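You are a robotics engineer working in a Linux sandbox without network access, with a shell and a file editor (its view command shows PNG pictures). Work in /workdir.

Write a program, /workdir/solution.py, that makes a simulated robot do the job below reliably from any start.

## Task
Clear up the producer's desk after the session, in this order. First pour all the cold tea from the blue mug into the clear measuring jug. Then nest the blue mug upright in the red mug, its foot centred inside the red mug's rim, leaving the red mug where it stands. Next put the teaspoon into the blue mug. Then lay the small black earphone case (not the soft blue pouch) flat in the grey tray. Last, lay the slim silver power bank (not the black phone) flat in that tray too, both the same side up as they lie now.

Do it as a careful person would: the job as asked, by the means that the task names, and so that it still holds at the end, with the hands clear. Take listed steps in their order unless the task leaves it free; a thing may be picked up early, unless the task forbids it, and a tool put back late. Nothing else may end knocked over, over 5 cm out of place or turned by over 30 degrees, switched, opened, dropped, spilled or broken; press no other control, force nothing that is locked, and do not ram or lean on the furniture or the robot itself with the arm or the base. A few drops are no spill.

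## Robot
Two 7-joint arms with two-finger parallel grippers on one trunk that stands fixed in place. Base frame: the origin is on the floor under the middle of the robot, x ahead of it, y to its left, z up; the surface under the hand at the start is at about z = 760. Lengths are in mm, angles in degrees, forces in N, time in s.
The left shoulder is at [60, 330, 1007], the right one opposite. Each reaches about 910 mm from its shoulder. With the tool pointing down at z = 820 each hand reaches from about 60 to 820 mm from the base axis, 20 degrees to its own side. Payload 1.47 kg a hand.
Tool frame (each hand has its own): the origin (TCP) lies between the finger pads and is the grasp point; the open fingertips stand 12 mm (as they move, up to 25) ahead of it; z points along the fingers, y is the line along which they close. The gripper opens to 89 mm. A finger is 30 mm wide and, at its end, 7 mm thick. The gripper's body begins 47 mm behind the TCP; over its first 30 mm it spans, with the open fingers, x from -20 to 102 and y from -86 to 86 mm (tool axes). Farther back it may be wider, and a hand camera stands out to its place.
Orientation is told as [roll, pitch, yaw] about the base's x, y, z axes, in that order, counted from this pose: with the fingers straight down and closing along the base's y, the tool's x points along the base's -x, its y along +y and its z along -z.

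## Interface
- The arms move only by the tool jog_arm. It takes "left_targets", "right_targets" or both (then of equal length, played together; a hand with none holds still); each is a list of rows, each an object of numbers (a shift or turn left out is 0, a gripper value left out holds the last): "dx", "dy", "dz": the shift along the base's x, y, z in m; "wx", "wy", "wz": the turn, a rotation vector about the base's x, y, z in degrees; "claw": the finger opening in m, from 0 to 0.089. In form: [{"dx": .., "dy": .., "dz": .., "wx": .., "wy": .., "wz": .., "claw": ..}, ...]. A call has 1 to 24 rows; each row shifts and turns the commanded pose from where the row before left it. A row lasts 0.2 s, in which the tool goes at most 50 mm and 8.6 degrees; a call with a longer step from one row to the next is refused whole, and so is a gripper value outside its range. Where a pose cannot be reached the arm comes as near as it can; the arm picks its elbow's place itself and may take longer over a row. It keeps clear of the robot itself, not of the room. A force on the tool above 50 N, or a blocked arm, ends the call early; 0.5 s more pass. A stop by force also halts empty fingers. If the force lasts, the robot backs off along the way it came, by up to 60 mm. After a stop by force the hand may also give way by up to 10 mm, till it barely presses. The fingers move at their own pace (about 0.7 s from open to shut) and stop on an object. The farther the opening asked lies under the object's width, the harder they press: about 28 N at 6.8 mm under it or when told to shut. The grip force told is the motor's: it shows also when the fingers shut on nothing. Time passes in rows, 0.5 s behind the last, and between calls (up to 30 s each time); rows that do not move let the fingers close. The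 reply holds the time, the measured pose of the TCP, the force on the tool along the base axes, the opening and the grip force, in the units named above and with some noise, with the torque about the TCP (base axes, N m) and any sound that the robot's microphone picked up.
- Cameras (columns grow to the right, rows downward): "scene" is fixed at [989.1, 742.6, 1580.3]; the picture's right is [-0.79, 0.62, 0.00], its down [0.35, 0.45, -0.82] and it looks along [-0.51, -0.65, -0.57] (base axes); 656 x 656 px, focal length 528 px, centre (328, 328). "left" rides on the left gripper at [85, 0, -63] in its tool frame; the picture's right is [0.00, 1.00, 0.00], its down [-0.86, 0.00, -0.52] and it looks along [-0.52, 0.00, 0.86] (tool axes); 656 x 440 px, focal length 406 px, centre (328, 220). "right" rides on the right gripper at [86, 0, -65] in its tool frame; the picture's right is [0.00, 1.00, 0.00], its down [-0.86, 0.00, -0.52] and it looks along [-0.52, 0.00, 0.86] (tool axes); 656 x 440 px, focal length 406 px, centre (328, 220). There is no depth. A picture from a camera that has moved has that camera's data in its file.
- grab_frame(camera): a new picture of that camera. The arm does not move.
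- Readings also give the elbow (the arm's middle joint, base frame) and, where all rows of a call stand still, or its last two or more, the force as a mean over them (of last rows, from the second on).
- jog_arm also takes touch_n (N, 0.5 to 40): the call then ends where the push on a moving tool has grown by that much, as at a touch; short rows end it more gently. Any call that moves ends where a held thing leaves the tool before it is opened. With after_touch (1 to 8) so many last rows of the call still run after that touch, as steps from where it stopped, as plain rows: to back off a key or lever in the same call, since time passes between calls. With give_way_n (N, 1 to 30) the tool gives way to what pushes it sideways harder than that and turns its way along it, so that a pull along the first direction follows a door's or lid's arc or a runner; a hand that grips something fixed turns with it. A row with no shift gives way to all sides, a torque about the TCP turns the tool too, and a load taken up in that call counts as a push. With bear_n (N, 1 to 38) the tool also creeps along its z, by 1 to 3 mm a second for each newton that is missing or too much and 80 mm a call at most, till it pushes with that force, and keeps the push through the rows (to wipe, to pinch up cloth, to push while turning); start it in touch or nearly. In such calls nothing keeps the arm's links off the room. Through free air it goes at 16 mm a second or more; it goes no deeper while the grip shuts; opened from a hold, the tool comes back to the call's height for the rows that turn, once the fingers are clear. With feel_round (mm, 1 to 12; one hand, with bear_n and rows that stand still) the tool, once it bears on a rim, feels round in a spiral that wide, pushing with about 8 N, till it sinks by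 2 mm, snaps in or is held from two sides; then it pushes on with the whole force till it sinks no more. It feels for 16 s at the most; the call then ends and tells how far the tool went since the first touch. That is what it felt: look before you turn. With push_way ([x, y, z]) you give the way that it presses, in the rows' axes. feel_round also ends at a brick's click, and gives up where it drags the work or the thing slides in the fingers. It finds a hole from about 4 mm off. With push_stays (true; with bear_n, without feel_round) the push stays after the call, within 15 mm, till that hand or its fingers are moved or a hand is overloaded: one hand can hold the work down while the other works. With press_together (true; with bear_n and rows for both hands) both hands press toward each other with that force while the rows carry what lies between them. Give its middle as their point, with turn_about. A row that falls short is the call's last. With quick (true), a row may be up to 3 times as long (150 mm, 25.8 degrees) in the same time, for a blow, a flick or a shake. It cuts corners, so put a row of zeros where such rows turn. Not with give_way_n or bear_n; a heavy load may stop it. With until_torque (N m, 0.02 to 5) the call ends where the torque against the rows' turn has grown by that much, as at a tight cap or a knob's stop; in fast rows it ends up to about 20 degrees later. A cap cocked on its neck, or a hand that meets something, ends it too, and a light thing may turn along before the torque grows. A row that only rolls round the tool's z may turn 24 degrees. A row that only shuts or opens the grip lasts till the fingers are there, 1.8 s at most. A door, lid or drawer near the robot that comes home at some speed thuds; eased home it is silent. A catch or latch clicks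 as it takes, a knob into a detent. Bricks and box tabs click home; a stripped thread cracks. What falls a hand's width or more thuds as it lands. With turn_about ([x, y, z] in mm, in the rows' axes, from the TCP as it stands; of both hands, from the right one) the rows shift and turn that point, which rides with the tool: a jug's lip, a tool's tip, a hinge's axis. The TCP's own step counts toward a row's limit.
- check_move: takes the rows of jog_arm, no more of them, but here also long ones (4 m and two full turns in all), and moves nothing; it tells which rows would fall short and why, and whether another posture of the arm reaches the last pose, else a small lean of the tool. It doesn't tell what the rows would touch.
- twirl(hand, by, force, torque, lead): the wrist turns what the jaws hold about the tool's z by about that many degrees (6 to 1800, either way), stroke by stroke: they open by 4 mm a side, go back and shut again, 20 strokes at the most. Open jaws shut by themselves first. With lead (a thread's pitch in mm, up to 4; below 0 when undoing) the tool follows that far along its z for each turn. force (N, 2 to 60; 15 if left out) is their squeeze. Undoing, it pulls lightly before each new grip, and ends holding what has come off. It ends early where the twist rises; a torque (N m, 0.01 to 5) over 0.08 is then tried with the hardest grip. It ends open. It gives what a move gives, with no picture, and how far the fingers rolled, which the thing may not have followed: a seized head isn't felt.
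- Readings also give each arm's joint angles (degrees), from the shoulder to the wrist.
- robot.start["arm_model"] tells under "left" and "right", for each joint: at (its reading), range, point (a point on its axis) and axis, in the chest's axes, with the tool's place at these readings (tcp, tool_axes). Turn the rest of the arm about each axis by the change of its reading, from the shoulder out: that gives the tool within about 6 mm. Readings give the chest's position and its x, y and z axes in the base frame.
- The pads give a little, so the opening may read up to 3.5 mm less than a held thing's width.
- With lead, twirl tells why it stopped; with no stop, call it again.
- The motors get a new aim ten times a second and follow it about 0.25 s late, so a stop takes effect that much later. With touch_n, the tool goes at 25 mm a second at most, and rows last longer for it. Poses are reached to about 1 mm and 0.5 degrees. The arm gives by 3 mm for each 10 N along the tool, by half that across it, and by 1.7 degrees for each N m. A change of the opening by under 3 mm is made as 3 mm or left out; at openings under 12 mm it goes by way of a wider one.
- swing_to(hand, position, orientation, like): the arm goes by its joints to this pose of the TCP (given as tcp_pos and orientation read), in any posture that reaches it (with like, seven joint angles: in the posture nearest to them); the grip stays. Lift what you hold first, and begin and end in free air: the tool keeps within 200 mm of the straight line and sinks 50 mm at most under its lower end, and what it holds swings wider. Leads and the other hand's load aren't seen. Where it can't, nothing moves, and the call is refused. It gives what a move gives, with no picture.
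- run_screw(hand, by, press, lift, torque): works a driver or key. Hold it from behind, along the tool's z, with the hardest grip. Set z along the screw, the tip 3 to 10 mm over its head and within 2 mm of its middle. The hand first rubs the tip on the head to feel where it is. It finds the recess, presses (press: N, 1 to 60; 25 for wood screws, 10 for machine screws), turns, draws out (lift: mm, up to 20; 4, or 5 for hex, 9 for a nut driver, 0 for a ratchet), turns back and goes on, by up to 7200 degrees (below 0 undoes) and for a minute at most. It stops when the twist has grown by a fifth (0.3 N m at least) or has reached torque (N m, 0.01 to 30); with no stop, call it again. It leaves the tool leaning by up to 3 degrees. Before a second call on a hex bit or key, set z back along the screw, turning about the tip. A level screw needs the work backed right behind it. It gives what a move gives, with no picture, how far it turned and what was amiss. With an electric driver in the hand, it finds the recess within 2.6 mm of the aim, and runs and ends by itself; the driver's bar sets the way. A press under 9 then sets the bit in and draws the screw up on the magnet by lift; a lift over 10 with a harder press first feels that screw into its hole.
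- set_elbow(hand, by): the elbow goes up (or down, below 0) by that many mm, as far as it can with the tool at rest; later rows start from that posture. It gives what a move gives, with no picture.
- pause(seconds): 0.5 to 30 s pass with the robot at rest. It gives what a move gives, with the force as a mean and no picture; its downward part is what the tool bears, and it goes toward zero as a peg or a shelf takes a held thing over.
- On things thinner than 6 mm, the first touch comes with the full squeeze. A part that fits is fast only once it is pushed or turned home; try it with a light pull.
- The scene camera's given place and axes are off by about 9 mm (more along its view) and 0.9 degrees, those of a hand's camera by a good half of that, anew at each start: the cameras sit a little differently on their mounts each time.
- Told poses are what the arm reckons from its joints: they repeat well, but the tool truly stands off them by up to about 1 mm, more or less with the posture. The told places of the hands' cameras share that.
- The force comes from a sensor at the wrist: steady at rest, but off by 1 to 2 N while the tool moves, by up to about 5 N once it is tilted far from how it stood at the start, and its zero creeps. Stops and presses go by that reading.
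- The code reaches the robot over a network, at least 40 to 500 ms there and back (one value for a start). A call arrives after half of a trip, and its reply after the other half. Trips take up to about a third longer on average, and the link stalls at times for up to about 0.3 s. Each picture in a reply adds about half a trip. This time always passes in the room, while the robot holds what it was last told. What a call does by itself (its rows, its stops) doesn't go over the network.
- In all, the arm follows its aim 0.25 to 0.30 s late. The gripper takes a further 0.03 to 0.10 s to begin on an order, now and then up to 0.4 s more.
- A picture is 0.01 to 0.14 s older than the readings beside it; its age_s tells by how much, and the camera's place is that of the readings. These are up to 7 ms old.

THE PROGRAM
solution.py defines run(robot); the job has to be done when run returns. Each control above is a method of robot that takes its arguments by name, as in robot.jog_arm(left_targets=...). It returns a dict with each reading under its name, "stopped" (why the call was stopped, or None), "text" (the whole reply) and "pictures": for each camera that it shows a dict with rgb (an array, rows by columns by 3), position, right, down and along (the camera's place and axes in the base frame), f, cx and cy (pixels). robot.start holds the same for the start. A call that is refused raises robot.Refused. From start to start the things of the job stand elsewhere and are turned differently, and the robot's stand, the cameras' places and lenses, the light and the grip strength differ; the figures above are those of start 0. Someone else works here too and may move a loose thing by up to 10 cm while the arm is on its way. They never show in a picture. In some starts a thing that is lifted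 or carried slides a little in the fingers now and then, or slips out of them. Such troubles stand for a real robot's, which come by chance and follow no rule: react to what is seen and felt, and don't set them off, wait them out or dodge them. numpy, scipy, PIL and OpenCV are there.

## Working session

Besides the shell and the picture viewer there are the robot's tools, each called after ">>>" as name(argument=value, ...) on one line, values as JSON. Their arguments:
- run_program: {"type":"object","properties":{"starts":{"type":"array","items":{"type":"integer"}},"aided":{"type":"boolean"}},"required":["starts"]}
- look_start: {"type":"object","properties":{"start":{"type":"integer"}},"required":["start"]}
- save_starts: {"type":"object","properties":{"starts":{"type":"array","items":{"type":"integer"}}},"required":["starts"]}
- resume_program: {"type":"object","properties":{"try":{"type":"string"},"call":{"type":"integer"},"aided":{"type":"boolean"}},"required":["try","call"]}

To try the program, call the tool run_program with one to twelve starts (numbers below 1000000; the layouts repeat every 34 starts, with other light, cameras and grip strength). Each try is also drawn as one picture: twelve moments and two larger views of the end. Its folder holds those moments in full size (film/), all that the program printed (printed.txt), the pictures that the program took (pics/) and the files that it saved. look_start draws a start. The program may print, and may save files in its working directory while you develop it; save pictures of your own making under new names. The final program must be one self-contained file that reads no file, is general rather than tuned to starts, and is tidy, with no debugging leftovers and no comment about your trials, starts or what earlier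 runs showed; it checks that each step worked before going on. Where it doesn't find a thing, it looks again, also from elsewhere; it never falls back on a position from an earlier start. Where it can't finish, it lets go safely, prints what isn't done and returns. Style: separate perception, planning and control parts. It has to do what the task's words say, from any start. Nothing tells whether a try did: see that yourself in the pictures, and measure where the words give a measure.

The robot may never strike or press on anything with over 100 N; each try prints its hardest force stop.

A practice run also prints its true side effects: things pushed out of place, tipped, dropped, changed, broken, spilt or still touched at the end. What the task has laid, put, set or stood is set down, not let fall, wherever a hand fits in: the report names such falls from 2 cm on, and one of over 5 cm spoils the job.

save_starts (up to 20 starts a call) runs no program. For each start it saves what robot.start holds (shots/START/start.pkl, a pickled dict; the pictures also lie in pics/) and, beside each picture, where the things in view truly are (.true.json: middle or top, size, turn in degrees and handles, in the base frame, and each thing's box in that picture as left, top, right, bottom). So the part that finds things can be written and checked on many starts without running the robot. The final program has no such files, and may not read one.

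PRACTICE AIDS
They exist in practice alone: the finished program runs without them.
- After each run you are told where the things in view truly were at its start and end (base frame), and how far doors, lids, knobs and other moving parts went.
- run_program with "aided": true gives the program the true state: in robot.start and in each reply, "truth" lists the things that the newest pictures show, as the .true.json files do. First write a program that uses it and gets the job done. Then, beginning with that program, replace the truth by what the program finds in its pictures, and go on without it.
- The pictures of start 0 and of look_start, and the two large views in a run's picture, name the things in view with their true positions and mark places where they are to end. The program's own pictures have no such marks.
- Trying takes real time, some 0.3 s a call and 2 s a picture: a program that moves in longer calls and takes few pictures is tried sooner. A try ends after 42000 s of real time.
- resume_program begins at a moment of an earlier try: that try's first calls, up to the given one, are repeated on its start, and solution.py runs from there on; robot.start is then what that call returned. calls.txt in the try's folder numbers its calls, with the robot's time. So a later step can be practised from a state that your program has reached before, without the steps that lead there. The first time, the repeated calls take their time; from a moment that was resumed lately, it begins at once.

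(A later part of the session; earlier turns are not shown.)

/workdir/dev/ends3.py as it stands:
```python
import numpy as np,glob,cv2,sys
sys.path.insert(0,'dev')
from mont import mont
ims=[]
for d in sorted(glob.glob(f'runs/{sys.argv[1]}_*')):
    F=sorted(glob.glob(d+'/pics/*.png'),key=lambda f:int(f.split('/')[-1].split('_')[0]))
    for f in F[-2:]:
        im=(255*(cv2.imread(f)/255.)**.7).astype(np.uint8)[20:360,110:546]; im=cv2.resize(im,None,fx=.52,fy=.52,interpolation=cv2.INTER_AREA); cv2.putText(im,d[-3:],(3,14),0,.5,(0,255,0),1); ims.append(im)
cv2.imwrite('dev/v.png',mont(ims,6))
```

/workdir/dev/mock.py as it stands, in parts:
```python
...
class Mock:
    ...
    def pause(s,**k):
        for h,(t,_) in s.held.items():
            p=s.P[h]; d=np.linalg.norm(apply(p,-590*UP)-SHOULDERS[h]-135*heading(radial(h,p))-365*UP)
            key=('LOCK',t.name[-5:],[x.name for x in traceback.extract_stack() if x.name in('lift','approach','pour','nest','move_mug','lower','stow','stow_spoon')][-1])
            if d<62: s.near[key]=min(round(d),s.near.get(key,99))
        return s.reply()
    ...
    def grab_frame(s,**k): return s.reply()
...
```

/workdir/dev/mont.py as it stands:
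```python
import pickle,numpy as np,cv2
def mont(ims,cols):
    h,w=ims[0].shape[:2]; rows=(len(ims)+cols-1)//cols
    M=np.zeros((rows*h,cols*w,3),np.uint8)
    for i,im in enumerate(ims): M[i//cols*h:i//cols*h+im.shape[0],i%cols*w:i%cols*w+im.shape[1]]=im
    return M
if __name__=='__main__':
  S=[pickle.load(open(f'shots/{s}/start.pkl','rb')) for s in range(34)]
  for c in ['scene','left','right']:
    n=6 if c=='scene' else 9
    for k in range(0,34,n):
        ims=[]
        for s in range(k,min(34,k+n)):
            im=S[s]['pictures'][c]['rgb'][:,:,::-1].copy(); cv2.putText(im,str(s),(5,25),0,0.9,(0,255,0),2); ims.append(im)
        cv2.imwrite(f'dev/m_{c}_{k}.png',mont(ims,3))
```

View /workdir/dev/v.png

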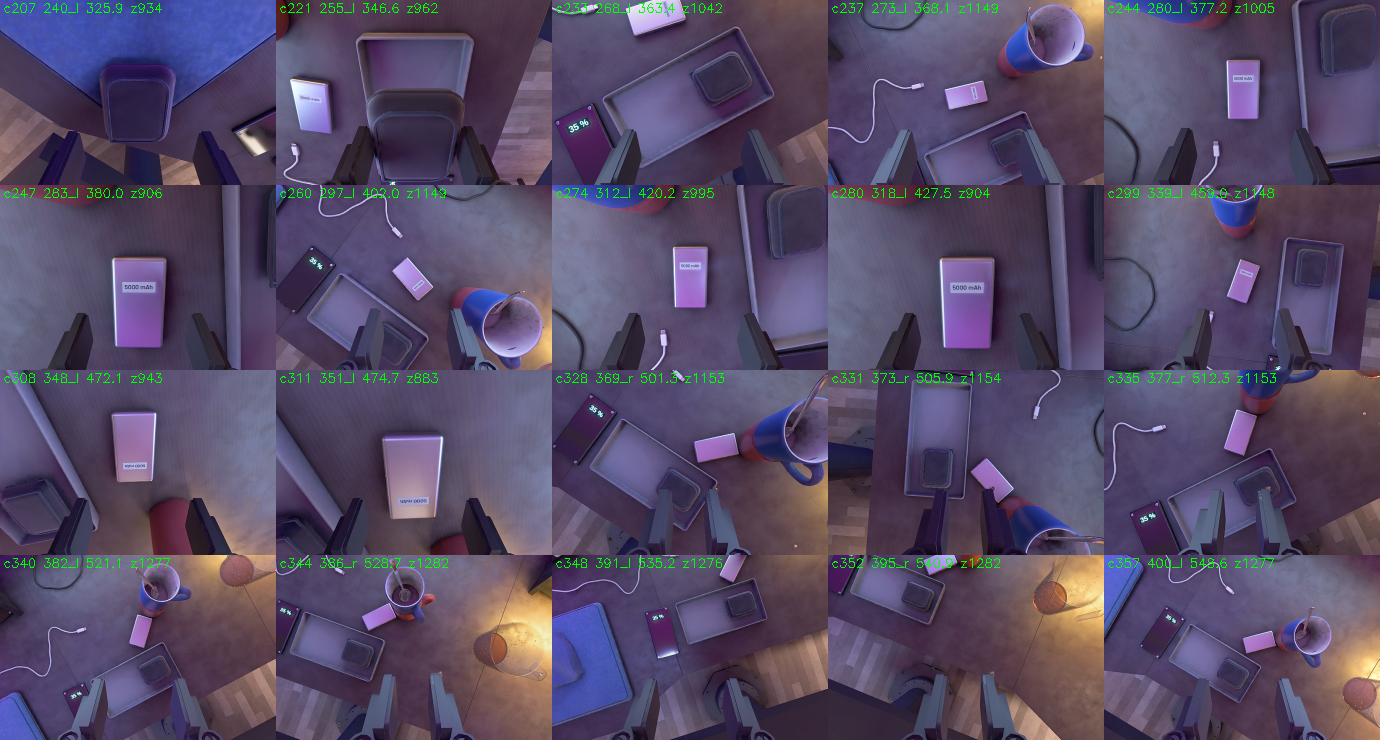

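```bash
cd /workdir && cmp solution.py dev/final_059.py && echo same && python dev/lint.py; wc -l solution.py; ls; ls -d */ | head -30; python dev/ends3.py 060
```

```text
same
used once: ['__post_init__']
long: []
[]
1944 solution.py
dev
pics
runs
shots
solution.py
src
start0
dev/
pics/
runs/
shots/
src/
start0/
```

View /workdir/dev/v.png

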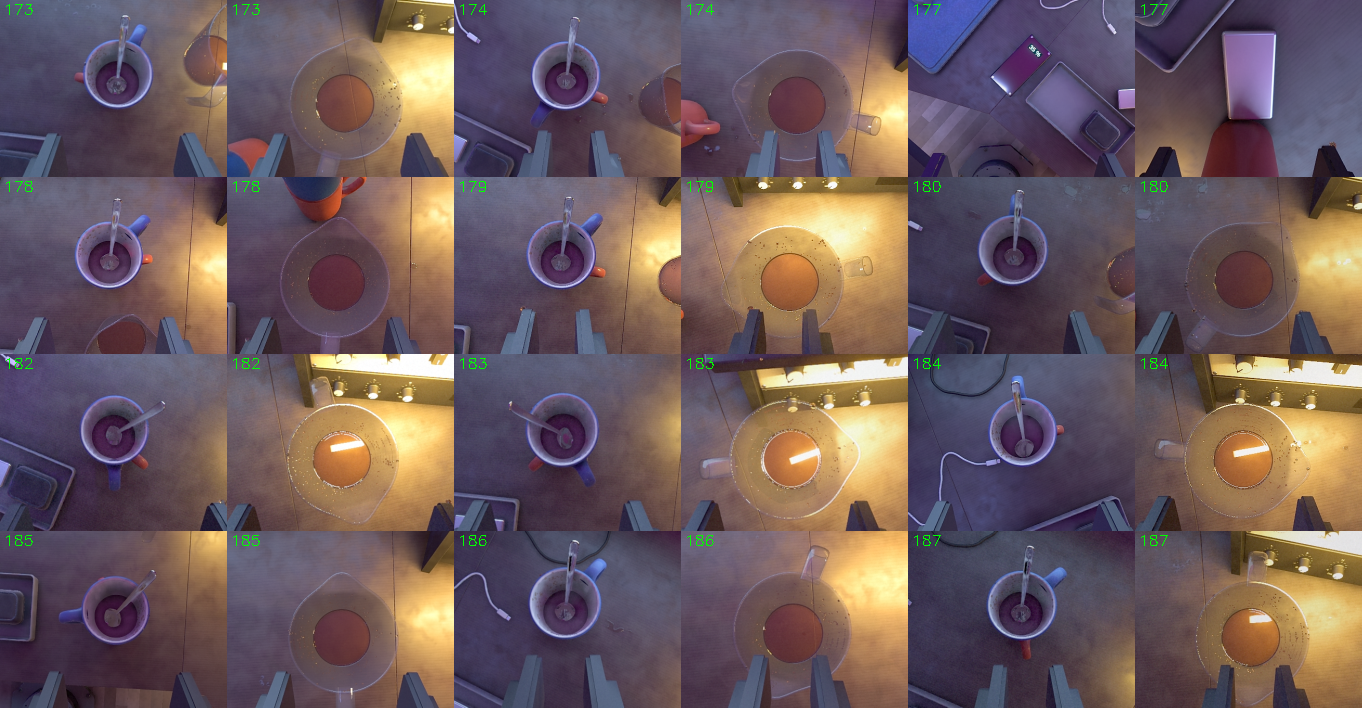

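```bash
cd /workdir && ls runs | tail -30; cat dev/ends3.py; ls runs/060_start177 | head; tail -60 runs/060_start177/printed.txt
```

```text
053_start162
054_start162
055_start162
056_start162
057_start162
058_start162
059_start169
059_start170
059_start171
059_start172
059_start175
059_start176
059_start181
059_start191
059_start196
059_start198
059_start199
059_start200
060_start173
060_start174
060_start177
060_start178
060_start179
060_start180
060_start182
060_start183
060_start184
060_start185
060_start186
060_start187
import numpy as np,glob,cv2,sys
sys.path.insert(0,'dev')
from mont import mont
ims=[]
for d in sorted(glob.glob(f'runs/{sys.argv[1]}_*')):
    F=sorted(glob.glob(d+'/pics/*.png'),key=lambda f:int(f.split('/')[-1].split('_')[0]))
    for f in F[-2:]:
        im=(255*(cv2.imread(f)/255.)**.7).astype(np.uint8)[20:360,110:546]; im=cv2.resize(im,None,fx=.52,fy=.52,interpolation=cv2.INTER_AREA); cv2.putText(im,d[-3:],(3,14),0,.5,(0,255,0),1); ims.append(im)
cv2.imwrite('dev/v.png',mont(ims,6))
calls.txt
film
film.png
pics
printed.txt
solution.py
Setback: the power bank left the fingers
Setback: the power bank left the fingers
Setback: the power bank left the fingers
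Setback: the power bank is not where it was expected
Setback: the power bank is not where it was expected
Setback: the right hand fell short
Setback: the right hand fell short
Not done: laying the power bank in the tray; seeing that all still holds
```

```bash
cd /workdir && sed -n 235,330p runs/060_start177/calls.txt | cut -c1-220
```

```text
235 366.9 s jog_arm
236 368.0 s pause
237 368.1 s grab_frame
238 369.3 s check_move
239 370.4 s jog_arm
240 372.9 s jog_arm
241 374.3 s jog_arm
242 376.0 s jog_arm
243 377.1 s pause
244 377.2 s grab_frame
245 378.8 s jog_arm
246 379.9 s pause
247 380.0 s grab_frame
248 382.6 s jog_arm
249 383.9 s jog_arm
250 385.0 s pause
251 386.5 s jog_arm
252 387.6 s jog_arm
253 389.6 s jog_arm
254 391.4 s jog_arm
255 393.9 s jog_arm
256 396.1 s jog_arm
257 399.1 s jog_arm
258 400.8 s set_elbow
259 401.9 s pause
260 402.0 s grab_frame
261 403.2 s check_move
262 404.5 s jog_arm
263 405.3 s jog_arm
264 406.3 s set_elbow
265 408.9 s jog_arm
266 409.8 s set_elbow
267 412.4 s jog_arm
268 413.6 s set_elbow
269 415.2 s jog_arm
270 416.2 s set_elbow
271 417.9 s jog_arm
272 419.0 s set_elbow
273 420.1 s pause
274 420.2 s grab_frame
275 422.0 s jog_arm
276 423.1 s set_elbow
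277 425.2 s jog_arm
278 426.2 s set_elbow
279 427.4 s pause
280 427.5 s grab_frame
281 428.5 s jog_arm
282 429.3 s jog_arm
283 431.8 s jog_arm
284 433.1 s jog_arm
285 434.2 s pause
286 435.5 s jog_arm
287 437.0 s jog_arm
288 439.0 s jog_arm
289 441.0 s jog_arm
290 442.2 s set_elbow
291 444.5 s jog_arm
292 445.5 s set_elbow
293 447.7 s jog_arm
294 448.9 s set_elbow
295 453.4 s swing_to
296 455.9 s jog_arm
297 457.8 s jog_arm
298 458.9 s pause
299 459.0 s grab_frame
300 460.1 s check_move
301 461.2 s jog_arm
302 463.7 s jog_arm
303 466.1 s jog_arm
304 467.3 s set_elbow
305 469.2 s jog_arm
306 470.9 s jog_arm
307 471.9 s pause
308 472.1 s grab_frame
309 473.5 s jog_arm
310 474.6 s pause
311 474.7 s grab_frame
312 475.7 s jog_arm
313 476.6 s jog_arm
314 479.0 s jog_arm
315 480.4 s jog_arm
316 481.5 s pause
317 482.8 s jog_arm
318 482.9 s check_move
319 484.3 s jog_arm
320 487.1 s jog_arm
321 489.5 s jog_arm
322 490.6 s jog_arm
323 492.6 s jog_arm
324 493.7 s jog_arm
325 496.6 s jog_arm
326 500.1 s jog_arm
327 501.2 s pause
328 501.3 s grab_frame
329 504.7 s jog_arm
330 505.8 s pause
```

```bash
cd /workdir && cat src/p7_steps.py
```

```text
class Job(Workplace):
    """The steps of the job. Each one ends with a check, and raises a Setback unless it has worked."""

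    # ------------------------------------------------------------ finding the things

    def prepare(self):
        views = {}
        for side, arm in self.arms.items():
            if not arm.swing(self.parks[side]):
                self.park(arm)
        for side, arm in self.arms.items():
            views[side] = [self.look_from(arm, outlook(side, x, y, twist + 15 * self.setbacks))
                           for x, y, twist in FIRST_OUTLOOKS[side]]
            self.calibrate(arm, views[side])
        self.take_stock(views["left"] + views["right"])
        for thing in THINGS:
            if thing not in self.world:
                self.locate(thing)
        for side, thing in (("left", TRAY), ("right", BLUE)):
            views[side] += self.views_of(thing, 210, (75, 0, -75), self.arms[side])
            if not self.calibrate(self.arms[side], views[side]):
                raise Setback(f"the views of the {side} camera do not agree")
        self.take_stock(views["left"] + views["right"])
        self.homes = dict(self.world)

    @staticmethod
    def calibrate(arm, views):
        """Works out where the arm's camera sits, and corrects its views; tells whether it could."""
        mount = calibrated_mount(views)
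        if mount is not None:
            arm.mount = mount
            views[:] = [replace(view, mount=mount) for view in views]
        return mount is not None

    # ------------------------------------------------------------ the tea and the mugs

    def check_hold(self, arm):
        """Makes sure that the mug sits well between the pads; returns the view that shows it."""
        view = self.look(arm)
        mug = view.hand @ arm.grip.offset
        if lean_of(mug) > SWUNG:
            raise Setback("the blue mug has swung in the fingers")
        if top_of(BLUE, mug)[2] < view.hand[2, 3] + SHALLOW:
            raise Setback("the blue mug has slid in the fingers")
        return view

    def pour(self, arm):
        flowing, steepest = np.searchsorted(POUR_ANGLES, 30), len(POUR_ANGLES)
        for _ in range(3):
            self.travel(arm, self.approach(arm, JUG, pours).poses[0], unsure=())
            if (self.sight(self.check_hold(arm), JUG) or 0.0) > UNMOVED:
                continue
            poses = self.plan_for(arm, pours).poses
            self.travel(arm, poses[0], unsure=())
            arm.move(*poses[1:flowing + 1], pace=Pace(12.0, 3.0, 3))
            arm.move(*poses[flowing + 1:steepest], pace=POURING)
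            arm.rest(3.0)
            arm.move(*poses[steepest:], pace=GENTLE)
            self.has_poured = True
            self.note_tea(self.check_hold(arm))
            if not self.tea_left:
                return
        raise Setback("there is still tea in the blue mug")

    def note_tea(self, view):
        self.tea_left = not self.has_poured or has_tea(view, view.hand @ view.grip.offset)

    def seat(self, arm, side):
        """Feels for the place where the mug's foot sinks into the rim; tells whether it is upright there."""
        seat = upright_hand(arm.grip, top_of(RED, self.world[RED]) - NEST_DEPTH * UP, side)
        arm.probe(shift(8 * heading(side + 90)) @ seat)
        on_rim = arm.pose[2, 3]
        ring = [radius * heading(side + angle) for radius in (3.0, 5.5) for angle in range(0, 360, 60)]
        for offset in [np.zeros(3), *ring]:
            push = arm.probe(shift(offset) @ seat)
            for _ in range(3):      # a foot that lies against one side of the rim is pushed toward the middle
                if arm.pose[2, 3] > on_rim - SUNK or np.linalg.norm(push[:2]) < SIDE_PUSH:
                    break
                offset = offset + heading(azimuth(push))
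                push = arm.probe(shift(offset) @ seat)
            self.look(arm)
            if lean_of(arm.pose @ arm.grip.offset) > UPRIGHT:
                return False
            if arm.pose[2, 3] < on_rim - SUNK:
                return True
        return False

    def nest(self, arm):
        for _ in range(3):
            plan = self.approach(arm, RED, nestings)
            self.travel(arm, plan.poses[0], unsure=())
            self.look(arm)
            if self.seat(arm, side_of(plan.poses[0])):
                arm.press_down()
                return self.let_go(arm)
            arm.move(raised(arm.pose, 25), pace=GENTLE)
        raise Setback("the blue mug's foot does not sink into the red mug")

    def is_nested(self, most_lean, arm=None):
        red, yaw = self.world[RED], yaw_of(self.world[BLUE])
        mugs = (nested_mug(view, red, yaw) for view in self.views_of(BLUE, 190, (0, 60, -60), arm))
        return any(mug is not None and lean_of(mug) < most_lean and level_distance(mug, red) < 8 for mug in mugs)

    def move_mug(self):
        arm = self.take(BLUE, *([pours, nestings] if self.tea_left else [nestings]))
        view = self.check_hold(arm)
        if self.tea_left:
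            self.note_tea(view)
        if self.tea_left:
            self.pour(arm)
        self.nest(arm)
        if not self.is_nested(1.5 * UPRIGHT, arm):
            raise Setback("the blue mug does not stand upright in the red one")
        self.covered.add(RED)

    # ------------------------------------------------------------ the teaspoon

    def spoon_is_in_mug(self, arm=None):
        for view in self.views_of(BLUE, 240, (0, 60, -60), arm, pitch=8):
            if self.sight(view, BLUE) is not None and (spoon := spoon_in_mug(view, self.world[BLUE])) is not None:
                self.world[SPOON] = spoon
                self.covered.add(SPOON)
                return True
        return False

    def stow_spoon(self):
        if self.setbacks:
            if level_distance(self.world[SPOON], self.world[BLUE]) < 100 and self.spoon_is_in_mug():
                return
            self.locate(BLUE)
        drops = partial(spoon_drops, pickups(self.world, SHOULDERS, BANK, [tray_slots])[:1])
        arm = self.take(SPOON, drops)
        above, halfway, inside_mug = self.plan_for(arm, drops).poses
        self.travel(arm, above, unsure=())
        if arm.feel(halfway, 4.0):
            raise Setback("the teaspoon met the rim")
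        self.lower(arm, inside_mug)
        self.world[SPOON] = arm.pose @ arm.grip.offset
        arm.open(RELEASE_OPENING[SPOON])
        arm.move(arm.pose @ shift(-50 * UP), pace=GENTLE)
        if not self.spoon_is_in_mug(arm):
            raise Setback("the teaspoon is not to be seen in the blue mug")

    # ------------------------------------------------------------ the case and the power bank

    def lie_in_tray(self, things, arm=None):
        """Whether the things are seen lying flat on the tray's floor."""
        missing = list(things)
        for view in self.views_of(TRAY, 260, (0, 60, -60), arm):
            if self.sight(view, TRAY) is not None:
                missing = [thing for thing in missing if self.sight(view, thing) is None
                           or not is_in_tray(thing, self.world[thing], self.world[TRAY])]
            if not missing:
                return True
        return False

    def stow(self, thing):
        if thing in self.fallen:
            self.fallen.remove(thing)
        elif self.setbacks and level_distance(self.world[thing], self.world[TRAY]) < 150 and self.lie_in_tray([thing]):
            return
        arm = self.take(thing, tray_slots)
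        plan = self.approach(arm, TRAY, tray_slots)
        self.travel(arm, plan.poses[0], unsure=())
        self.lower(arm, plan.poses[-1])
        self.let_go(arm)
        if not self.lie_in_tray([thing], arm):
            raise Setback(f"the {thing.name} does not lie flat in the tray")

    # ------------------------------------------------------------ the end

    def inspect(self):
        if not self.lie_in_tray([CASE, BANK]):
            raise Setback("the earphone case and the power bank do not both lie in the tray")
        if not self.is_nested(2.5 * UPRIGHT):
            raise Setback("the blue mug is not seen upright in the red one")
        if not self.spoon_is_in_mug():
            raise Setback("the teaspoon is not to be seen in the nested mugs")
        if not any(jug_has_tea(view, self.world[JUG]) for view in self.views_of(JUG, 220, (0, 60, -60))):
            raise Setback("the tea is not to be seen in the jug")
        self.recover()


def run(robot):
    job = Job(robot)
    steps = [("finding the things", job.prepare),
             ("pouring the tea and nesting the mugs", job.move_mug),
             ("putting the teaspoon into the blue mug", job.stow_spoon),
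             ("laying the earphone case in the tray", lambda: job.stow(CASE)),
             ("laying the power bank in the tray", lambda: job.stow(BANK)),
             ("seeing that all still holds", job.inspect)]
    for index, (_, step) in enumerate(steps):
        if not job.attempt(step):
            print("Not done: " + "; ".join(name for name, _ in steps[index:]))
            return
    print("The desk is cleared.")
```

```bash
cd /workdir && cat src/p5_control.py src/p6_job.py
```

```text
# ======================================================================================
# Control
# ======================================================================================

MOST_ROWS = 24
STAGE_TURN = 55.0
FINGERS_DOWN = np.diag([-1.0, 1.0, -1.0])


class Setback(Exception):
    """Something did not go as planned; a new attempt may mend it."""


class Slip(Setback):
    """A held thing has left the fingers at a pose."""

    def __init__(self, thing, pose):
        super().__init__(f"the {thing.name} left the fingers")
        self.thing, self.pose = thing, pose


@dataclass(frozen=True)
class Pace:
    """The longest shift and turn of a row, and the number of rows over which a move gathers speed."""
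    move: float
    spin: float
    ramp: int


BRISK = Pace(45.0, 8.0, 2)
CARRYING = Pace(32.0, 6.5, 3)
GENTLE = Pace(22.0, 5.0, 4)
POURING = Pace(8.0, 2.0, 2)


def squeeze(thing):
    """The opening to ask for a firm but bounded hold."""
    return max(thing.grip_width - 12, 0.0)


def row_between(start, end):
    move, spin = step_between(start, end)
    return dict(zip(("dx", "dy", "dz", "wx", "wy", "wz"), map(float, [*move / 1000, *spin])))


def eased_shares(length, ramp):
    """Shares of a way, `length` rows long at full pace, that start and end slowly."""
    count = 1
    while (speeds := np.minimum(np.minimum(np.arange(count), np.arange(count)[::-1]) + 1, ramp) / ramp).sum() < length:
        count += 1
    return np.cumsum(speeds) / speeds.sum()


def calls_along(poses, pace):
    """The way through the poses, as lists of rows that each fit into one call."""
    steps = [step_between(a, b) for a, b in zip(poses, poses[1:])]
    lengths = [max(np.linalg.norm(move) / pace.move, np.linalg.norm(spin) / pace.spin, 1e-6) for move, spin in steps]
    marks = np.concatenate([[0], np.cumsum(lengths)])
    count = int(marks[-1] // (MOST_ROWS - pace.ramp)) + 1
    last = poses[0]
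    for call in range(count):
        rows = []
        for share in eased_shares(marks[-1] / count, pace.ramp):
            where = np.interp((call + share) * marks[-1] / count, marks, np.arange(len(poses)))
            index = min(int(where), len(poses) - 2)
            pose = blend(poses[index], poses[index + 1], where - index)
            rows.append(row_between(last, pose))
            last = pose
        yield rows


class Arm:
    """One arm with its hand and camera."""

    def __init__(self, robot, side):
        self.robot, self.side, self.readings = robot, side, robot.start
        self.sign = 1 if side == "left" else -1
        self.mount = None           # the camera's true pose in its told frame
        self.grip = None

    def read(self, name):
        return np.array(self.readings[f"{self.side}_{name}"], float)

    @property
    def pose(self):
        pose = shift(self.read("tcp_pos"))
        pose[:3, :3] = Rotation.from_euler("xyz", self.read("orientation"), degrees=True).as_matrix() @ FINGERS_DOWN
        return pose

    @property
    def opening(self):
        return float(self.read("finger_gap"))

    @property
    def twist(self):
        """The wrist's twist, counted on past half a turn where the joints have gone that far."""
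        joints = self.read("joint angles")
        wound = self.sign * (joints[6] + joints[4] * np.cos(np.radians(joints[5])))
        twist = twist_of(self.side, self.pose)
        return twist if abs(twist) < 120 else wound + wrap(twist - wound)

    @property
    def balls(self):
        return self.grip.balls() if self.grip else hand_balls(self.opening)

    def holds(self, thing):
        """Whether the fingers, told to squeeze a thing, are kept apart."""
        return self.opening > squeeze(thing) + 1.2 and self.read("finger_force") > 10

    def _note(self, readings):
        """Takes in a reply; returns why its call was stopped, if it was."""
        self.readings, stopped = readings, readings["stopped"]
        if self.grip and ("left the tool" in (stopped or "") or not self.holds(self.grip.thing)):
            grip, self.grip = self.grip, None
            raise Slip(grip.thing, self.pose @ grip.offset)
        return stopped

    def _call(self, control, **arguments):
        try:
            return self._note(control(**arguments))
        except self.robot.Refused as refusal:
            raise Setback(f"a move was refused: {refusal}") from refusal

    def _jog(self, rows, **options):
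        return self._call(self.robot.jog_arm, **{f"{self.side}_targets": rows}, **options)

    def move(self, *poses, pace=BRISK):
        """Goes through the poses in free air."""
        for rows in calls_along([self.pose, *poses], pace):
            if stopped := self._jog(rows):
                raise Setback(stopped)
        move, spin = step_between(self.pose, poses[-1])
        if np.linalg.norm(move) > 8 or np.linalg.norm(spin) > 4:
            raise Setback(f"the {self.side} hand fell short")

    def cruise(self, poses, pace):
        """Goes a long way in stages, and brings the elbow back up after those in which it has rolled aside."""
        stage = []
        for pose in poses:
            stage.append(pose)
            if pose is poses[-1] or np.linalg.norm(step_between(self.pose, pose)[1]) > STAGE_TURN:
                self.move(*stage, pace=pace)
                stage = []
                if abs(self.read("joint angles")[2]) > 30:
                    self._call(self.robot.set_elbow, hand=self.side, by=200)

    def align(self, pose):
        """Goes to a nearby pose, and takes up what the arm falls short by."""
        for _ in range(2):
            if np.linalg.norm(place_of(pose) - place_of(self.pose)) > 0.7:
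                self.move(pose, pace=Pace(10.0, 2.0, 2))

    def feel(self, pose, step, force=3.0):
        """Goes straight toward a pose in rows of `step`; tells whether the hand touched something on the way."""
        for rows in calls_along([self.pose, pose], Pace(step, 1.0, 1)):
            if self._jog(rows, touch_n=force):
                return True
        return False

    def probe(self, pose, span=8.0):
        """Comes down on something that lies within `span` of the pose's height; returns the push met there."""
        if self.pose[2, 3] < pose[2, 3] + span:
            self.move(raised(self.pose, pose[2, 3] + span - self.pose[2, 3]), pace=GENTLE)
        self.align(raised(pose, span))
        self.rest()
        free = self.read("mean force")
        if not self.feel(raised(pose, -span), 0.8, force=2.5):
            raise Setback("nothing was felt where a support should be")
        self.rest()
        return self.read("mean force") - free

    def press_down(self):
        """Presses the held thing lightly onto its support, giving way sideways, so that it stays put when let go."""
        self._jog([{}] * 8, bear_n=4.0, push_way=[0, 0, -1], give_way_n=1.5)
        self.rest()

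    def rest(self, seconds=0.5):
        self._call(self.robot.pause, seconds=seconds)

    def open(self, opening):
        self.grip = None
        self._jog([{"claw": opening / 1000}])

    def close_on(self, grip):
        """Takes hold; tells whether the thing is between the pads."""
        self._jog([{"claw": squeeze(grip.thing) / 1000}])
        self.rest()
        if self.holds(grip.thing) and abs(self.opening - grip.thing.grip_width) < 4.5:
            self.grip = grip
        return self.grip is not None

    def reaches(self, poses):
        """Whether the arm, from where it stands, can go through the poses."""
        poses = [self.pose, *poses]
        rows = [row_between(a, b) for a, b in zip(poses, poses[1:])]
        try:
            return "fall short" not in self.robot.check_move(**{f"{self.side}_targets": rows[:MOST_ROWS]})["text"]
        except self.robot.Refused:
            return False

    def is_contorted(self):
        joints = self.read("joint angles")
        return abs(joints[2]) > 35 or abs(joints[4]) > 60

    def swing(self, pose):
        """Goes by the joints to a pose in free air, with the elbow up; tells whether it could."""
        orientation = Rotation.from_matrix(pose[:3, :3] @ FINGERS_DOWN).as_euler("xyz", degrees=True)
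        like = [-self.sign * radial(self.side, pose), -20, 0, 110, 0, 60, self.sign * twist_of(self.side, pose)]
        try:
            return not self._note(self.robot.swing_to(hand=self.side, position=place_of(pose).tolist(),
                                                      orientation=orientation.tolist(), like=list(map(float, like))))
        except self.robot.Refused:
            return False

    def look(self):
        self.rest()
        picture = self.robot.grab_frame(camera=self.side)["pictures"][self.side]
        return View(picture, self.mount, self.pose, self.opening, self.grip)


# ======================================================================================
# The job
# ======================================================================================

ATTEMPTS = 6
UNMOVED = 15.0                  # a thing seen within this of where it was expected has not been moved
UPRIGHT = 2.2                   # the most that the mug may lean as it is let go
SUNK = 0.6 * NEST_DEPTH         # the mug's foot is inside the rim when it stands this much lower than on it
SIDE_PUSH = 0.5                 # N
SWUNG = 15.0                    # a mug that leans this far in the fingers is set down and taken anew
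SHALLOW = 16.0                  # and so is one whose rim has slid down to within this of the pads' middle
SURE = 0.5                      # the merit of a sighting that needs no second look


class Workplace:
    """The two arms, what is known about the desk, and the moves that all steps of the job share."""

    def __init__(self, robot):
        self.arms = {side: Arm(robot, side) for side in SHOULDERS}
        self.parks = {side: outlook(side, *spots[0]) for side, spots in FIRST_OUTLOOKS.items()}
        self.world = {}             # where each thing was last seen
        self.homes = {}             # where each thing stood at first
        self.covered = set()        # things that cannot be seen for another that stands on them
        self.fallen = set()         # things that are to be set down anew, wherever they have landed
        self.tea_left = True
        self.has_poured = False
        self.setbacks = 0           # in the present step
        self.random = np.random.default_rng(0)

    # ------------------------------------------------------------ moving about

    def surroundings(self, arm):
        return {thing: pose for thing, pose in self.world.items() if not (arm.grip and thing is arm.grip.thing)}

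    def pace(self, arm):
        if arm.grip is None:
            return BRISK
        return GENTLE if arm.grip.thing is BLUE and self.tea_left else CARRYING

    def travel(self, arm, pose, unsure=THINGS):
        """Takes the hand to a pose, over the things on the way."""
        self.park_others(arm)
        self.follow_route(arm, pose, unsure)

    def follow_route(self, arm, pose, unsure):
        if same_pose(arm.pose, pose):
            return
        things = self.surroundings(arm)
        for leg in route(things, arm.side, arm.pose, pose, arm.balls, arm.twist, bool(arm.grip), unsure):
            if not same_pose(arm.pose, leg[-1]):
                arm.cruise(leg, self.pace(arm))

    def park(self, arm):
        park = self.parks[arm.side]
        if not same_pose(arm.pose, park):
            self.follow_route(arm, park, THINGS)
            if arm.is_contorted():
                arm.swing(park)

    def park_others(self, arm):
        for other in self.arms.values():
            if other is not arm:
                self.park(other)

    def choose(self, options, arm=None):
        """The cheapest option that the arm can follow; after setbacks, others get their chance."""
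        ranked = sorted(cheapest(options), key=lambda option: option.cost + self.setbacks * self.random.uniform(0, 2))
        for option in ranked[:10]:
            mover = arm or self.arms[option.side]
            self.park_others(mover)
            if mover.reaches(itinerary(mover.side, mover.pose, mover.twist, option.poses)):
                return option
        raise Setback("no way is in reach")

    def plan_for(self, arm, planner):
        return self.choose(planner(self.surroundings(arm), arm.side, arm.grip), arm)

    # ------------------------------------------------------------ keeping track of things

    @staticmethod
    def note_grip(arm, view):
        """Notes how the held mug sits between the pads, or else reckons with the worst; tells whether it was seen."""
        mug = held_mug(view)
        arm.grip = arm.grip.hanging() if mug is None else Grip(BLUE, inverse(view.hand) @ mug)
        return mug is not None

    def look(self, arm):
        """Takes a picture, and keeps track of a held mug."""
        view = arm.look()
        if arm.grip is None or arm.grip.thing is not BLUE:
            return view
        if not self.note_grip(arm, view):
            raise Setback("the blue mug is not seen between the pads")
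        return replace(view, grip=arm.grip)

    def look_from(self, arm, pose, unsure=THINGS):
        self.travel(arm, in_free_air(self.surroundings(arm), arm.side, pose, arm.balls), unsure)
        return self.look(arm)

    def views_of(self, thing, height, twists, arm=None, pitch=0.0):
        """Views from above the place of a thing, each taken only when it is asked for."""
        for twist in twists:
            top = top_of(thing, self.world[thing])
            looker = arm or self.arms[looking_side(top)]
            yield self.look_from(looker, view_from_above(looker.side, top, height, twist, pitch))

    def sight(self, view, thing):
        """Notes where a view shows a thing; returns how far that is from where it was, or None."""
        before = self.world[thing]
        if found := find(view, thing, before):
            self.world[thing] = found.pose
            return displacement(thing, before, found.pose)
        return None

    def is_in_place(self, view, thing):
        moved = self.sight(view, thing)
        if moved is None:
            raise Setback(f"the {thing.name} is not where it was expected")
        return moved < UNMOVED

    def take_stock(self, views):
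        for thing in THINGS:
            if (found := best_of(find(view, thing, None) for view in views)) and found.merit > SURE:
                self.world[thing] = found.pose

    def locate(self, thing):
        """Finds a thing near its last place, or else anywhere on the desk."""
        if thing in self.world:
            twists = np.roll((0, 60, -60), -self.setbacks)
            for view in self.views_of(thing, 380, twists):
                if self.sight(view, thing) is not None:
                    return self.note_bystanders(view, thing)
        for side, pose in outlooks_for(place_of(self.world.get(thing, self.parks["right"]))):
            if (found := find(self.look_from(self.arms[side], pose), thing, None)) and found.merit > SURE:
                self.world[thing] = found.pose
                return
        raise Setback(f"the {thing.name} is not to be seen")

    def note_bystanders(self, view, thing):
        for other, before in self.world.items():
            if other is not thing and other not in self.covered:
                if (found := find(view, other, before)) and found.merit > SURE:
                    self.world[other] = found.pose

    def approach(self, arm, target, planner):
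        """Carries the held thing to a sight of its target, following that if it has moved; returns the plan."""
        searches = [np.zeros(3), 70 * UP, *(90 * (1.5 * UP + heading(angle)) for angle in (180, 0, 90, 270))]
        misses = 0
        for _ in range(len(searches) + 3):
            plan = self.plan_for(arm, planner)
            spot = shift(searches[misses]) @ viewpoint(plan.poses[0], target, self.world[target])
            moved = self.sight(self.look_from(arm, spot, unsure=[target]), target)
            if moved is not None and moved < UNMOVED:
                return self.plan_for(arm, planner)
            misses = misses + 1 if moved is None else 0
            if misses == len(searches):
                break
        raise Setback(f"the {target.name} is not to be seen")

    # ------------------------------------------------------------ taking and putting down

    def hover_over(self, thing, destinations):
        """Brings an open hand just above a thing, following that if it is moved; returns the plan."""
        height = hover_height(thing)
        for _ in range(3):
            plan = self.choose(pickups(self.world, SHOULDERS, thing, destinations))
            arm = self.arms[plan.side]
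            arm.open(APPROACH_OPENING[thing])
            above = raised(plan.grip.hand_for(self.world[thing]), height + 60)
            if self.is_in_place(self.look_from(arm, above), thing):
                self.travel(arm, raised(plan.grip.hand_for(self.world[thing]), height), unsure=())
                if self.is_in_place(self.look(arm), thing):
                    return plan
        raise Setback(f"the {thing.name} does not stay in its place")

    def take(self, thing, *destinations):
        """Finds and lifts a thing; one that has come to be hemmed in is first taken back to where it stood."""
        for arm in self.arms.values():
            if arm.grip and arm.grip.thing is thing:
                return arm
        self.locate(thing)
        if not pickups(self.world, SHOULDERS, thing, destinations):
            self.put_back(self.lift(thing, [partial(set_downs, self.homes[thing])]))
            self.locate(thing)
        return self.lift(thing, destinations)

    def lift(self, thing, destinations):
        """Lifts a thing, with a grasp that suits what is to be done with it; returns the arm that holds it."""
        plan = self.hover_over(thing, destinations)
        arm, place = self.arms[plan.side], self.world[thing]
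        grasp = plan.grip.hand_for(place)
        arm.align(raised(grasp, hover_height(thing)))
        touched = arm.feel(raised(grasp, 6 if thing is SPOON else 0), 4.0)
        if touched and arm.pose[2, 3] > grasp[2, 3] + min(thing.height / 5, 6):
            raise Setback(f"the fingers met something above the {thing.name}")
        if thing is SPOON:
            arm.feel(raised(grasp, -6), 1.0)
            arm.move(raised(arm.pose, SPOON_TIPS))
        if not arm.close_on(Grip(thing, inverse(raised(grasp, arm.pose[2, 3] - grasp[2, 3])) @ place)):
            raise Setback(f"the fingers missed the {thing.name}")
        arm.move(raised(arm.pose, LIFT[thing]), pace=self.pace(arm))
        return arm

    def lower(self, arm, pose, slack=18.0):
        """Lets the held thing down until it touches, which has to be within `slack` of the pose's height."""
        arm.align(raised(pose, min(arm.pose[2, 3] - pose[2, 3], 60)))
        touched = arm.feel(raised(pose, 10), 4.0) or arm.feel(raised(pose, -slack), 1.2)
        if not touched or arm.pose[2, 3] > pose[2, 3] + slack:
            raise Setback(f"the {arm.grip.thing.name} did not come to rest as expected")

    def let_go(self, arm):
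        thing = arm.grip.thing
        self.world[thing] = arm.pose @ arm.grip.offset
        arm.open(RELEASE_OPENING[thing])
        arm.move(raised(arm.pose, hover_height(thing) + 10), pace=GENTLE)

    def put_back(self, arm):
        thing = arm.grip.thing
        if thing is BLUE:
            self.note_grip(arm, arm.look())
        above, pose = self.plan_for(arm, partial(set_downs, self.homes[thing])).poses
        self.travel(arm, above, unsure=())
        self.lower(arm, pose, slack=50.0)
        self.let_go(arm)

    def note_setback(self, setback):
        print(f"Setback: {setback}")
        if isinstance(setback, Slip):
            self.world[setback.thing] = standing([*place_of(setback.pose)[:2], DESK], yaw_of(setback.pose))
            if setback.pose[2, 3] > DESK + TRAY.height:
                self.fallen.add(setback.thing)

    def clear_hand(self, arm):
        if arm.pose[2, 3] < DESK + 300:
            if arm.grip is None:
                arm.open(min(max(arm.opening, 30) + 12, FULL_OPENING))
            arm.move(within_reach(arm.side, raised(arm.pose, 70)), pace=GENTLE)
        if arm.grip:
            self.put_back(arm)
        self.park(arm)

    def recover(self):
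        """Leaves both hands empty and parked."""
        for arm in sorted(self.arms.values(), key=lambda arm: arm.pose[2, 3]):
            for _ in range(3):
                try:
                    self.clear_hand(arm)
                    break
                except Setback as setback:
                    self.note_setback(setback)

    def attempt(self, step):
        """Does a step, anew after each setback; tells whether it got done."""
        for self.setbacks in range(ATTEMPTS):
            try:
                step()
                return True
            except Setback as setback:
                self.note_setback(setback)
                self.recover()
        return False
```

```bash
cd /workdir && cat > solution.py <<'EOF'
def run(robot):
    print(robot.start["text"][:900])
    print(robot.grab_frame(camera="left")["text"][:200])
    print(robot.pause(seconds=0.5)["text"][:900])
EOF
```

```text
(no output)
```

>>> resume_program(try="060_start177", call=250)

```text
start 177: the program ran to its end; ended at 386 s after 2 calls; force stops 0; side effects: power bank is still touched; picture: runs/061_start177/film.png
truly, at the start (base frame, mm): mug middle [511.0, -413.0, 807.0], turned -89.0 degrees; measuring jug middle [671.0, -358.0, 832.0], turned -113.0 degrees; mug middle [718.0, -86.0, 807.0], turned -58.0 degrees; teaspoon middle [461.0, -103.0, 767.0], turned 170.0 degrees; earphone case middle [407.0, 458.0, 809.0], turned -45.0 degrees; drive tray top [530.0, 80.0, 763.0], turned -90.0 degrees; slim power bank middle [680.0, 63.0, 766.0], turned 170.0 degrees
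truly, at the end (base frame, mm): mug middle [698.0, -86.0, 898.0], turned -128.0 degrees; measuring jug middle [671.0, -358.0, 832.0], turned -113.0 degrees; mug middle [718.0, -86.0, 807.0], turned -58.0 degrees; teaspoon middle [722.0, -56.0, 924.0], turned -129.0 degrees; earphone case middle [531.0, 18.0, 779.0], turned -180.0 degrees; slim power bank middle [680.0, 63.0, 766.0], turned 170.0 degrees; laptop lead plug middle [744.0, 159.0, 763.0], turned -100.0 degrees; drive tray middle [530.0, 80.0, 772.0], turned -90.0 degrees; mobile phone middle [525.0, 269.0, 764.0], turned -93.0 degrees; laptop lead middle [737.0, 365.0, 772.0]; wide screen lead middle [1069.0, 18.0, 668.0]; computer mouse middle [921.0, 361.0, 959.0], turned 10.0 degrees
truly, parts that move: microphone preamp gain knob turns from 0 (shut) to 270 (open) degrees: -0 at the start, -0 to -0 on the way, -0 at the end; microphone preamp low cut selector turns from 0 (shut) to 120 (open) degrees: -0 at the start, -0 to -0 on the way, -0 at the end; headphone amplifier singer level knob turns from 0 (shut) to 270 (open) degrees: -0 at the start, -0 to -0 on the way, -0 at the end; headphone amplifier drums level knob turns from 0 (shut) to 270 (open) degrees: -0 at the start, -0 to -0 on the way, -0 at the end; headphone amplifier guest level knob turns from 0 (shut) to 270 (open) degrees: -0 at the start, -0 to -0 on the way, -0 at the end; keyboard tray slides from 0 (shut) to 170 (open) mm: 0 at the start, 0 to 0 on the way, 0 at the end; wide screen power key slides from 0 (shut) to 3 (open) mm: -0 at the start, -0 to -0 on the way, -0 at the end
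time_s: 385.0
left_tcp_pos: [680.7, 66.5, 788.7]
left_orientation: [0.1, 15.1, 79.6]
left_contact_force: [0.0, -0.2, -0.5]
left_mean force: [-0.22, -0.1, -0.37]
left_torque: [0.05, 0.0, -0.01]
left_finger_gap: 50.2
left_finger_force: 27.8
left_joint angles: [1.5, 53.9, 26.3, 73.0, -7.3, 54.5, -78.9]
left_elbow: [324.1, 300.1, 1141.9]
right_tcp_pos: [530.5, -347.8, 1179.4]
right_orientation: [-0.1, 31.4, 177.9]
right_contact_force: [-1.0, -1.1, 0.7]
right_mean force: [-0.88, -1.11, 0.62]
right_torque: [0.13, -0.08, 0.07]
right_finger_gap: 22.1
right_finger_force: 0.0
right_joint angles: [11.3, -24.2, -10.5, 117.5, -6.7, 55.0, 4.9]
right_elbow: [-10.0, -354.1, 1294.8]
chest position: [0.2, 0.0, 1007.0]
chest axes: [[1.0, 0.0, 0.0], [0.0, 1.0, 0.0], [0.0, 0.0, 1.0]]
taken
time_s: 386.2
left_tcp_pos: [680.7, 66.5, 788.7]
left_orientation: [0.1, 15.1, 79.6]
left_contact_force: [-0.1, 0.1, -0.5]
left_mean force: [-0.22, 0.04, -0.4]
left_torque: [-0.02, 0.01, 0.0]
left_finger_gap: 50.2
left_finger_force: 27.6
left_joint angles: [1.5, 53.9, 26.3, 73.0, -7.3, 54.5, -78.9]
left_elbow: [324.1, 300.1, 1141.9]
right_tcp_pos: [530.5, -347.8, 1179.4]
right_orientation: [-0.1, 31.4, 177.9]
right_contact_force: [-0.9, -1.0, 0.5]
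right_mean force: [-0.88, -1.1, 0.63]
right_torque: [0.13, -0.08, 0.07]
right_finger_gap: 22.1
right_finger_force: 0.0
right_joint angles: [11.3, -24.2, -10.5, 117.5, -6.7, 55.0, 4.9]
right_elbow: [-10.0, -354.1, 1294.8]
chest position: [0.2, 0.0, 1007.0]
chest axes: [[1.0, 0.0, 0.0], [0.0, 1.0, 0.0], [0.0, 0.0, 1.0]]
```

>>> resume_program(try="060_start177", call=251)

```text
start 177: the program ran to its end; ended at 388 s after 2 calls; force stops 0; side effects: none; picture: runs/062_start177/film.png
truly, at the start (base frame, mm): mug middle [511.0, -413.0, 807.0], turned -89.0 degrees; measuring jug middle [671.0, -358.0, 832.0], turned -113.0 degrees; mug middle [718.0, -86.0, 807.0], turned -58.0 degrees; teaspoon middle [461.0, -103.0, 767.0], turned 170.0 degrees; earphone case middle [407.0, 458.0, 809.0], turned -45.0 degrees; drive tray top [530.0, 80.0, 763.0], turned -90.0 degrees; slim power bank middle [680.0, 63.0, 766.0], turned 170.0 degrees
truly, at the end (base frame, mm): mug middle [698.0, -86.0, 898.0], turned -128.0 degrees; measuring jug middle [671.0, -358.0, 832.0], turned -113.0 degrees; mug middle [718.0, -86.0, 807.0], turned -58.0 degrees; teaspoon middle [722.0, -56.0, 924.0], turned -129.0 degrees; earphone case middle [531.0, 18.0, 779.0], turned -180.0 degrees; slim power bank middle [679.0, 65.0, 766.0], turned 168.0 degrees; laptop lead plug middle [744.0, 159.0, 763.0], turned -100.0 degrees; drive tray middle [530.0, 80.0, 772.0], turned -90.0 degrees; mobile phone middle [525.0, 269.0, 764.0], turned -93.0 degrees; laptop lead middle [737.0, 365.0, 772.0]; computer mouse middle [921.0, 361.0, 959.0], turned 10.0 degrees; wide screen lead middle [1069.0, 18.0, 668.0]
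time_s: 386.5
left_tcp_pos: [680.8, 66.2, 819.3]
left_orientation: [0.0, 15.1, 79.5]
left_contact_force: [-0.4, 0.1, -0.4]
left_torque: [0.0, -0.05, 0.01]
left_finger_gap: 38.0
left_finger_force: 0.0
left_joint angles: [1.2, 51.3, 26.9, 72.3, -6.7, 57.6, -78.5]
left_elbow: [316.7, 300.9, 1153.0]
right_tcp_pos: [530.4, -347.7, 1179.3]
right_orientation: [-0.1, 31.4, 177.9]
right_contact_force: [-0.9, -1.0, 0.7]
right_torque: [0.13, -0.07, 0.07]
right_finger_gap: 22.1
right_finger_force: 0.0
right_joint angles: [11.3, -24.2, -10.5, 117.5, -6.7, 55.0, 4.9]
right_elbow: [-10.2, -353.9, 1295.0]
left joints allow a turn about the tool's z of: [110.0, -280.0]
chest position: [0.2, 0.0, 1007.0]
chest axes: [[1.0, 0.0, 0.0], [0.0, 1.0, 0.0], [0.0, 0.0, 1.0]]
stopped in row 3 (left hand): the held thing left the tool; the commanded pose is now the measured one
taken
time_s: 387.8
left_tcp_pos: [680.8, 66.2, 819.3]
left_orientation: [0.1, 15.1, 79.5]
left_contact_force: [-0.5, 0.0, -0.6]
left_mean force: [-0.4, 0.05, -0.47]
left_torque: [0.0, -0.06, 0.02]
left_finger_gap: 38.0
left_finger_force: 0.1
left_joint angles: [1.2, 51.4, 26.9, 72.3, -6.7, 57.6, -78.5]
left_elbow: [318.0, 301.0, 1153.0]
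right_tcp_pos: [530.4, -347.7, 1179.3]
right_orientation: [-0.1, 31.4, 177.9]
right_contact_force: [-0.9, -1.1, 0.6]
right_mean force: [-0.88, -1.11, 0.63]
right_torque: [0.14, -0.08, 0.08]
right_finger_gap: 22.1
right_finger_force: 0.1
right_joint angles: [11.3, -24.2, -10.5, 117.5, -6.7, 55.0, 4.9]
right_elbow: [-10.2, -353.9, 1295.0]
chest position: [0.2, 0.0, 1007.0]
chest axes: [[1.0, 0.0, 0.0], [0.0, 1.0, 0.0], [0.0, 0.0, 1.0]]
```

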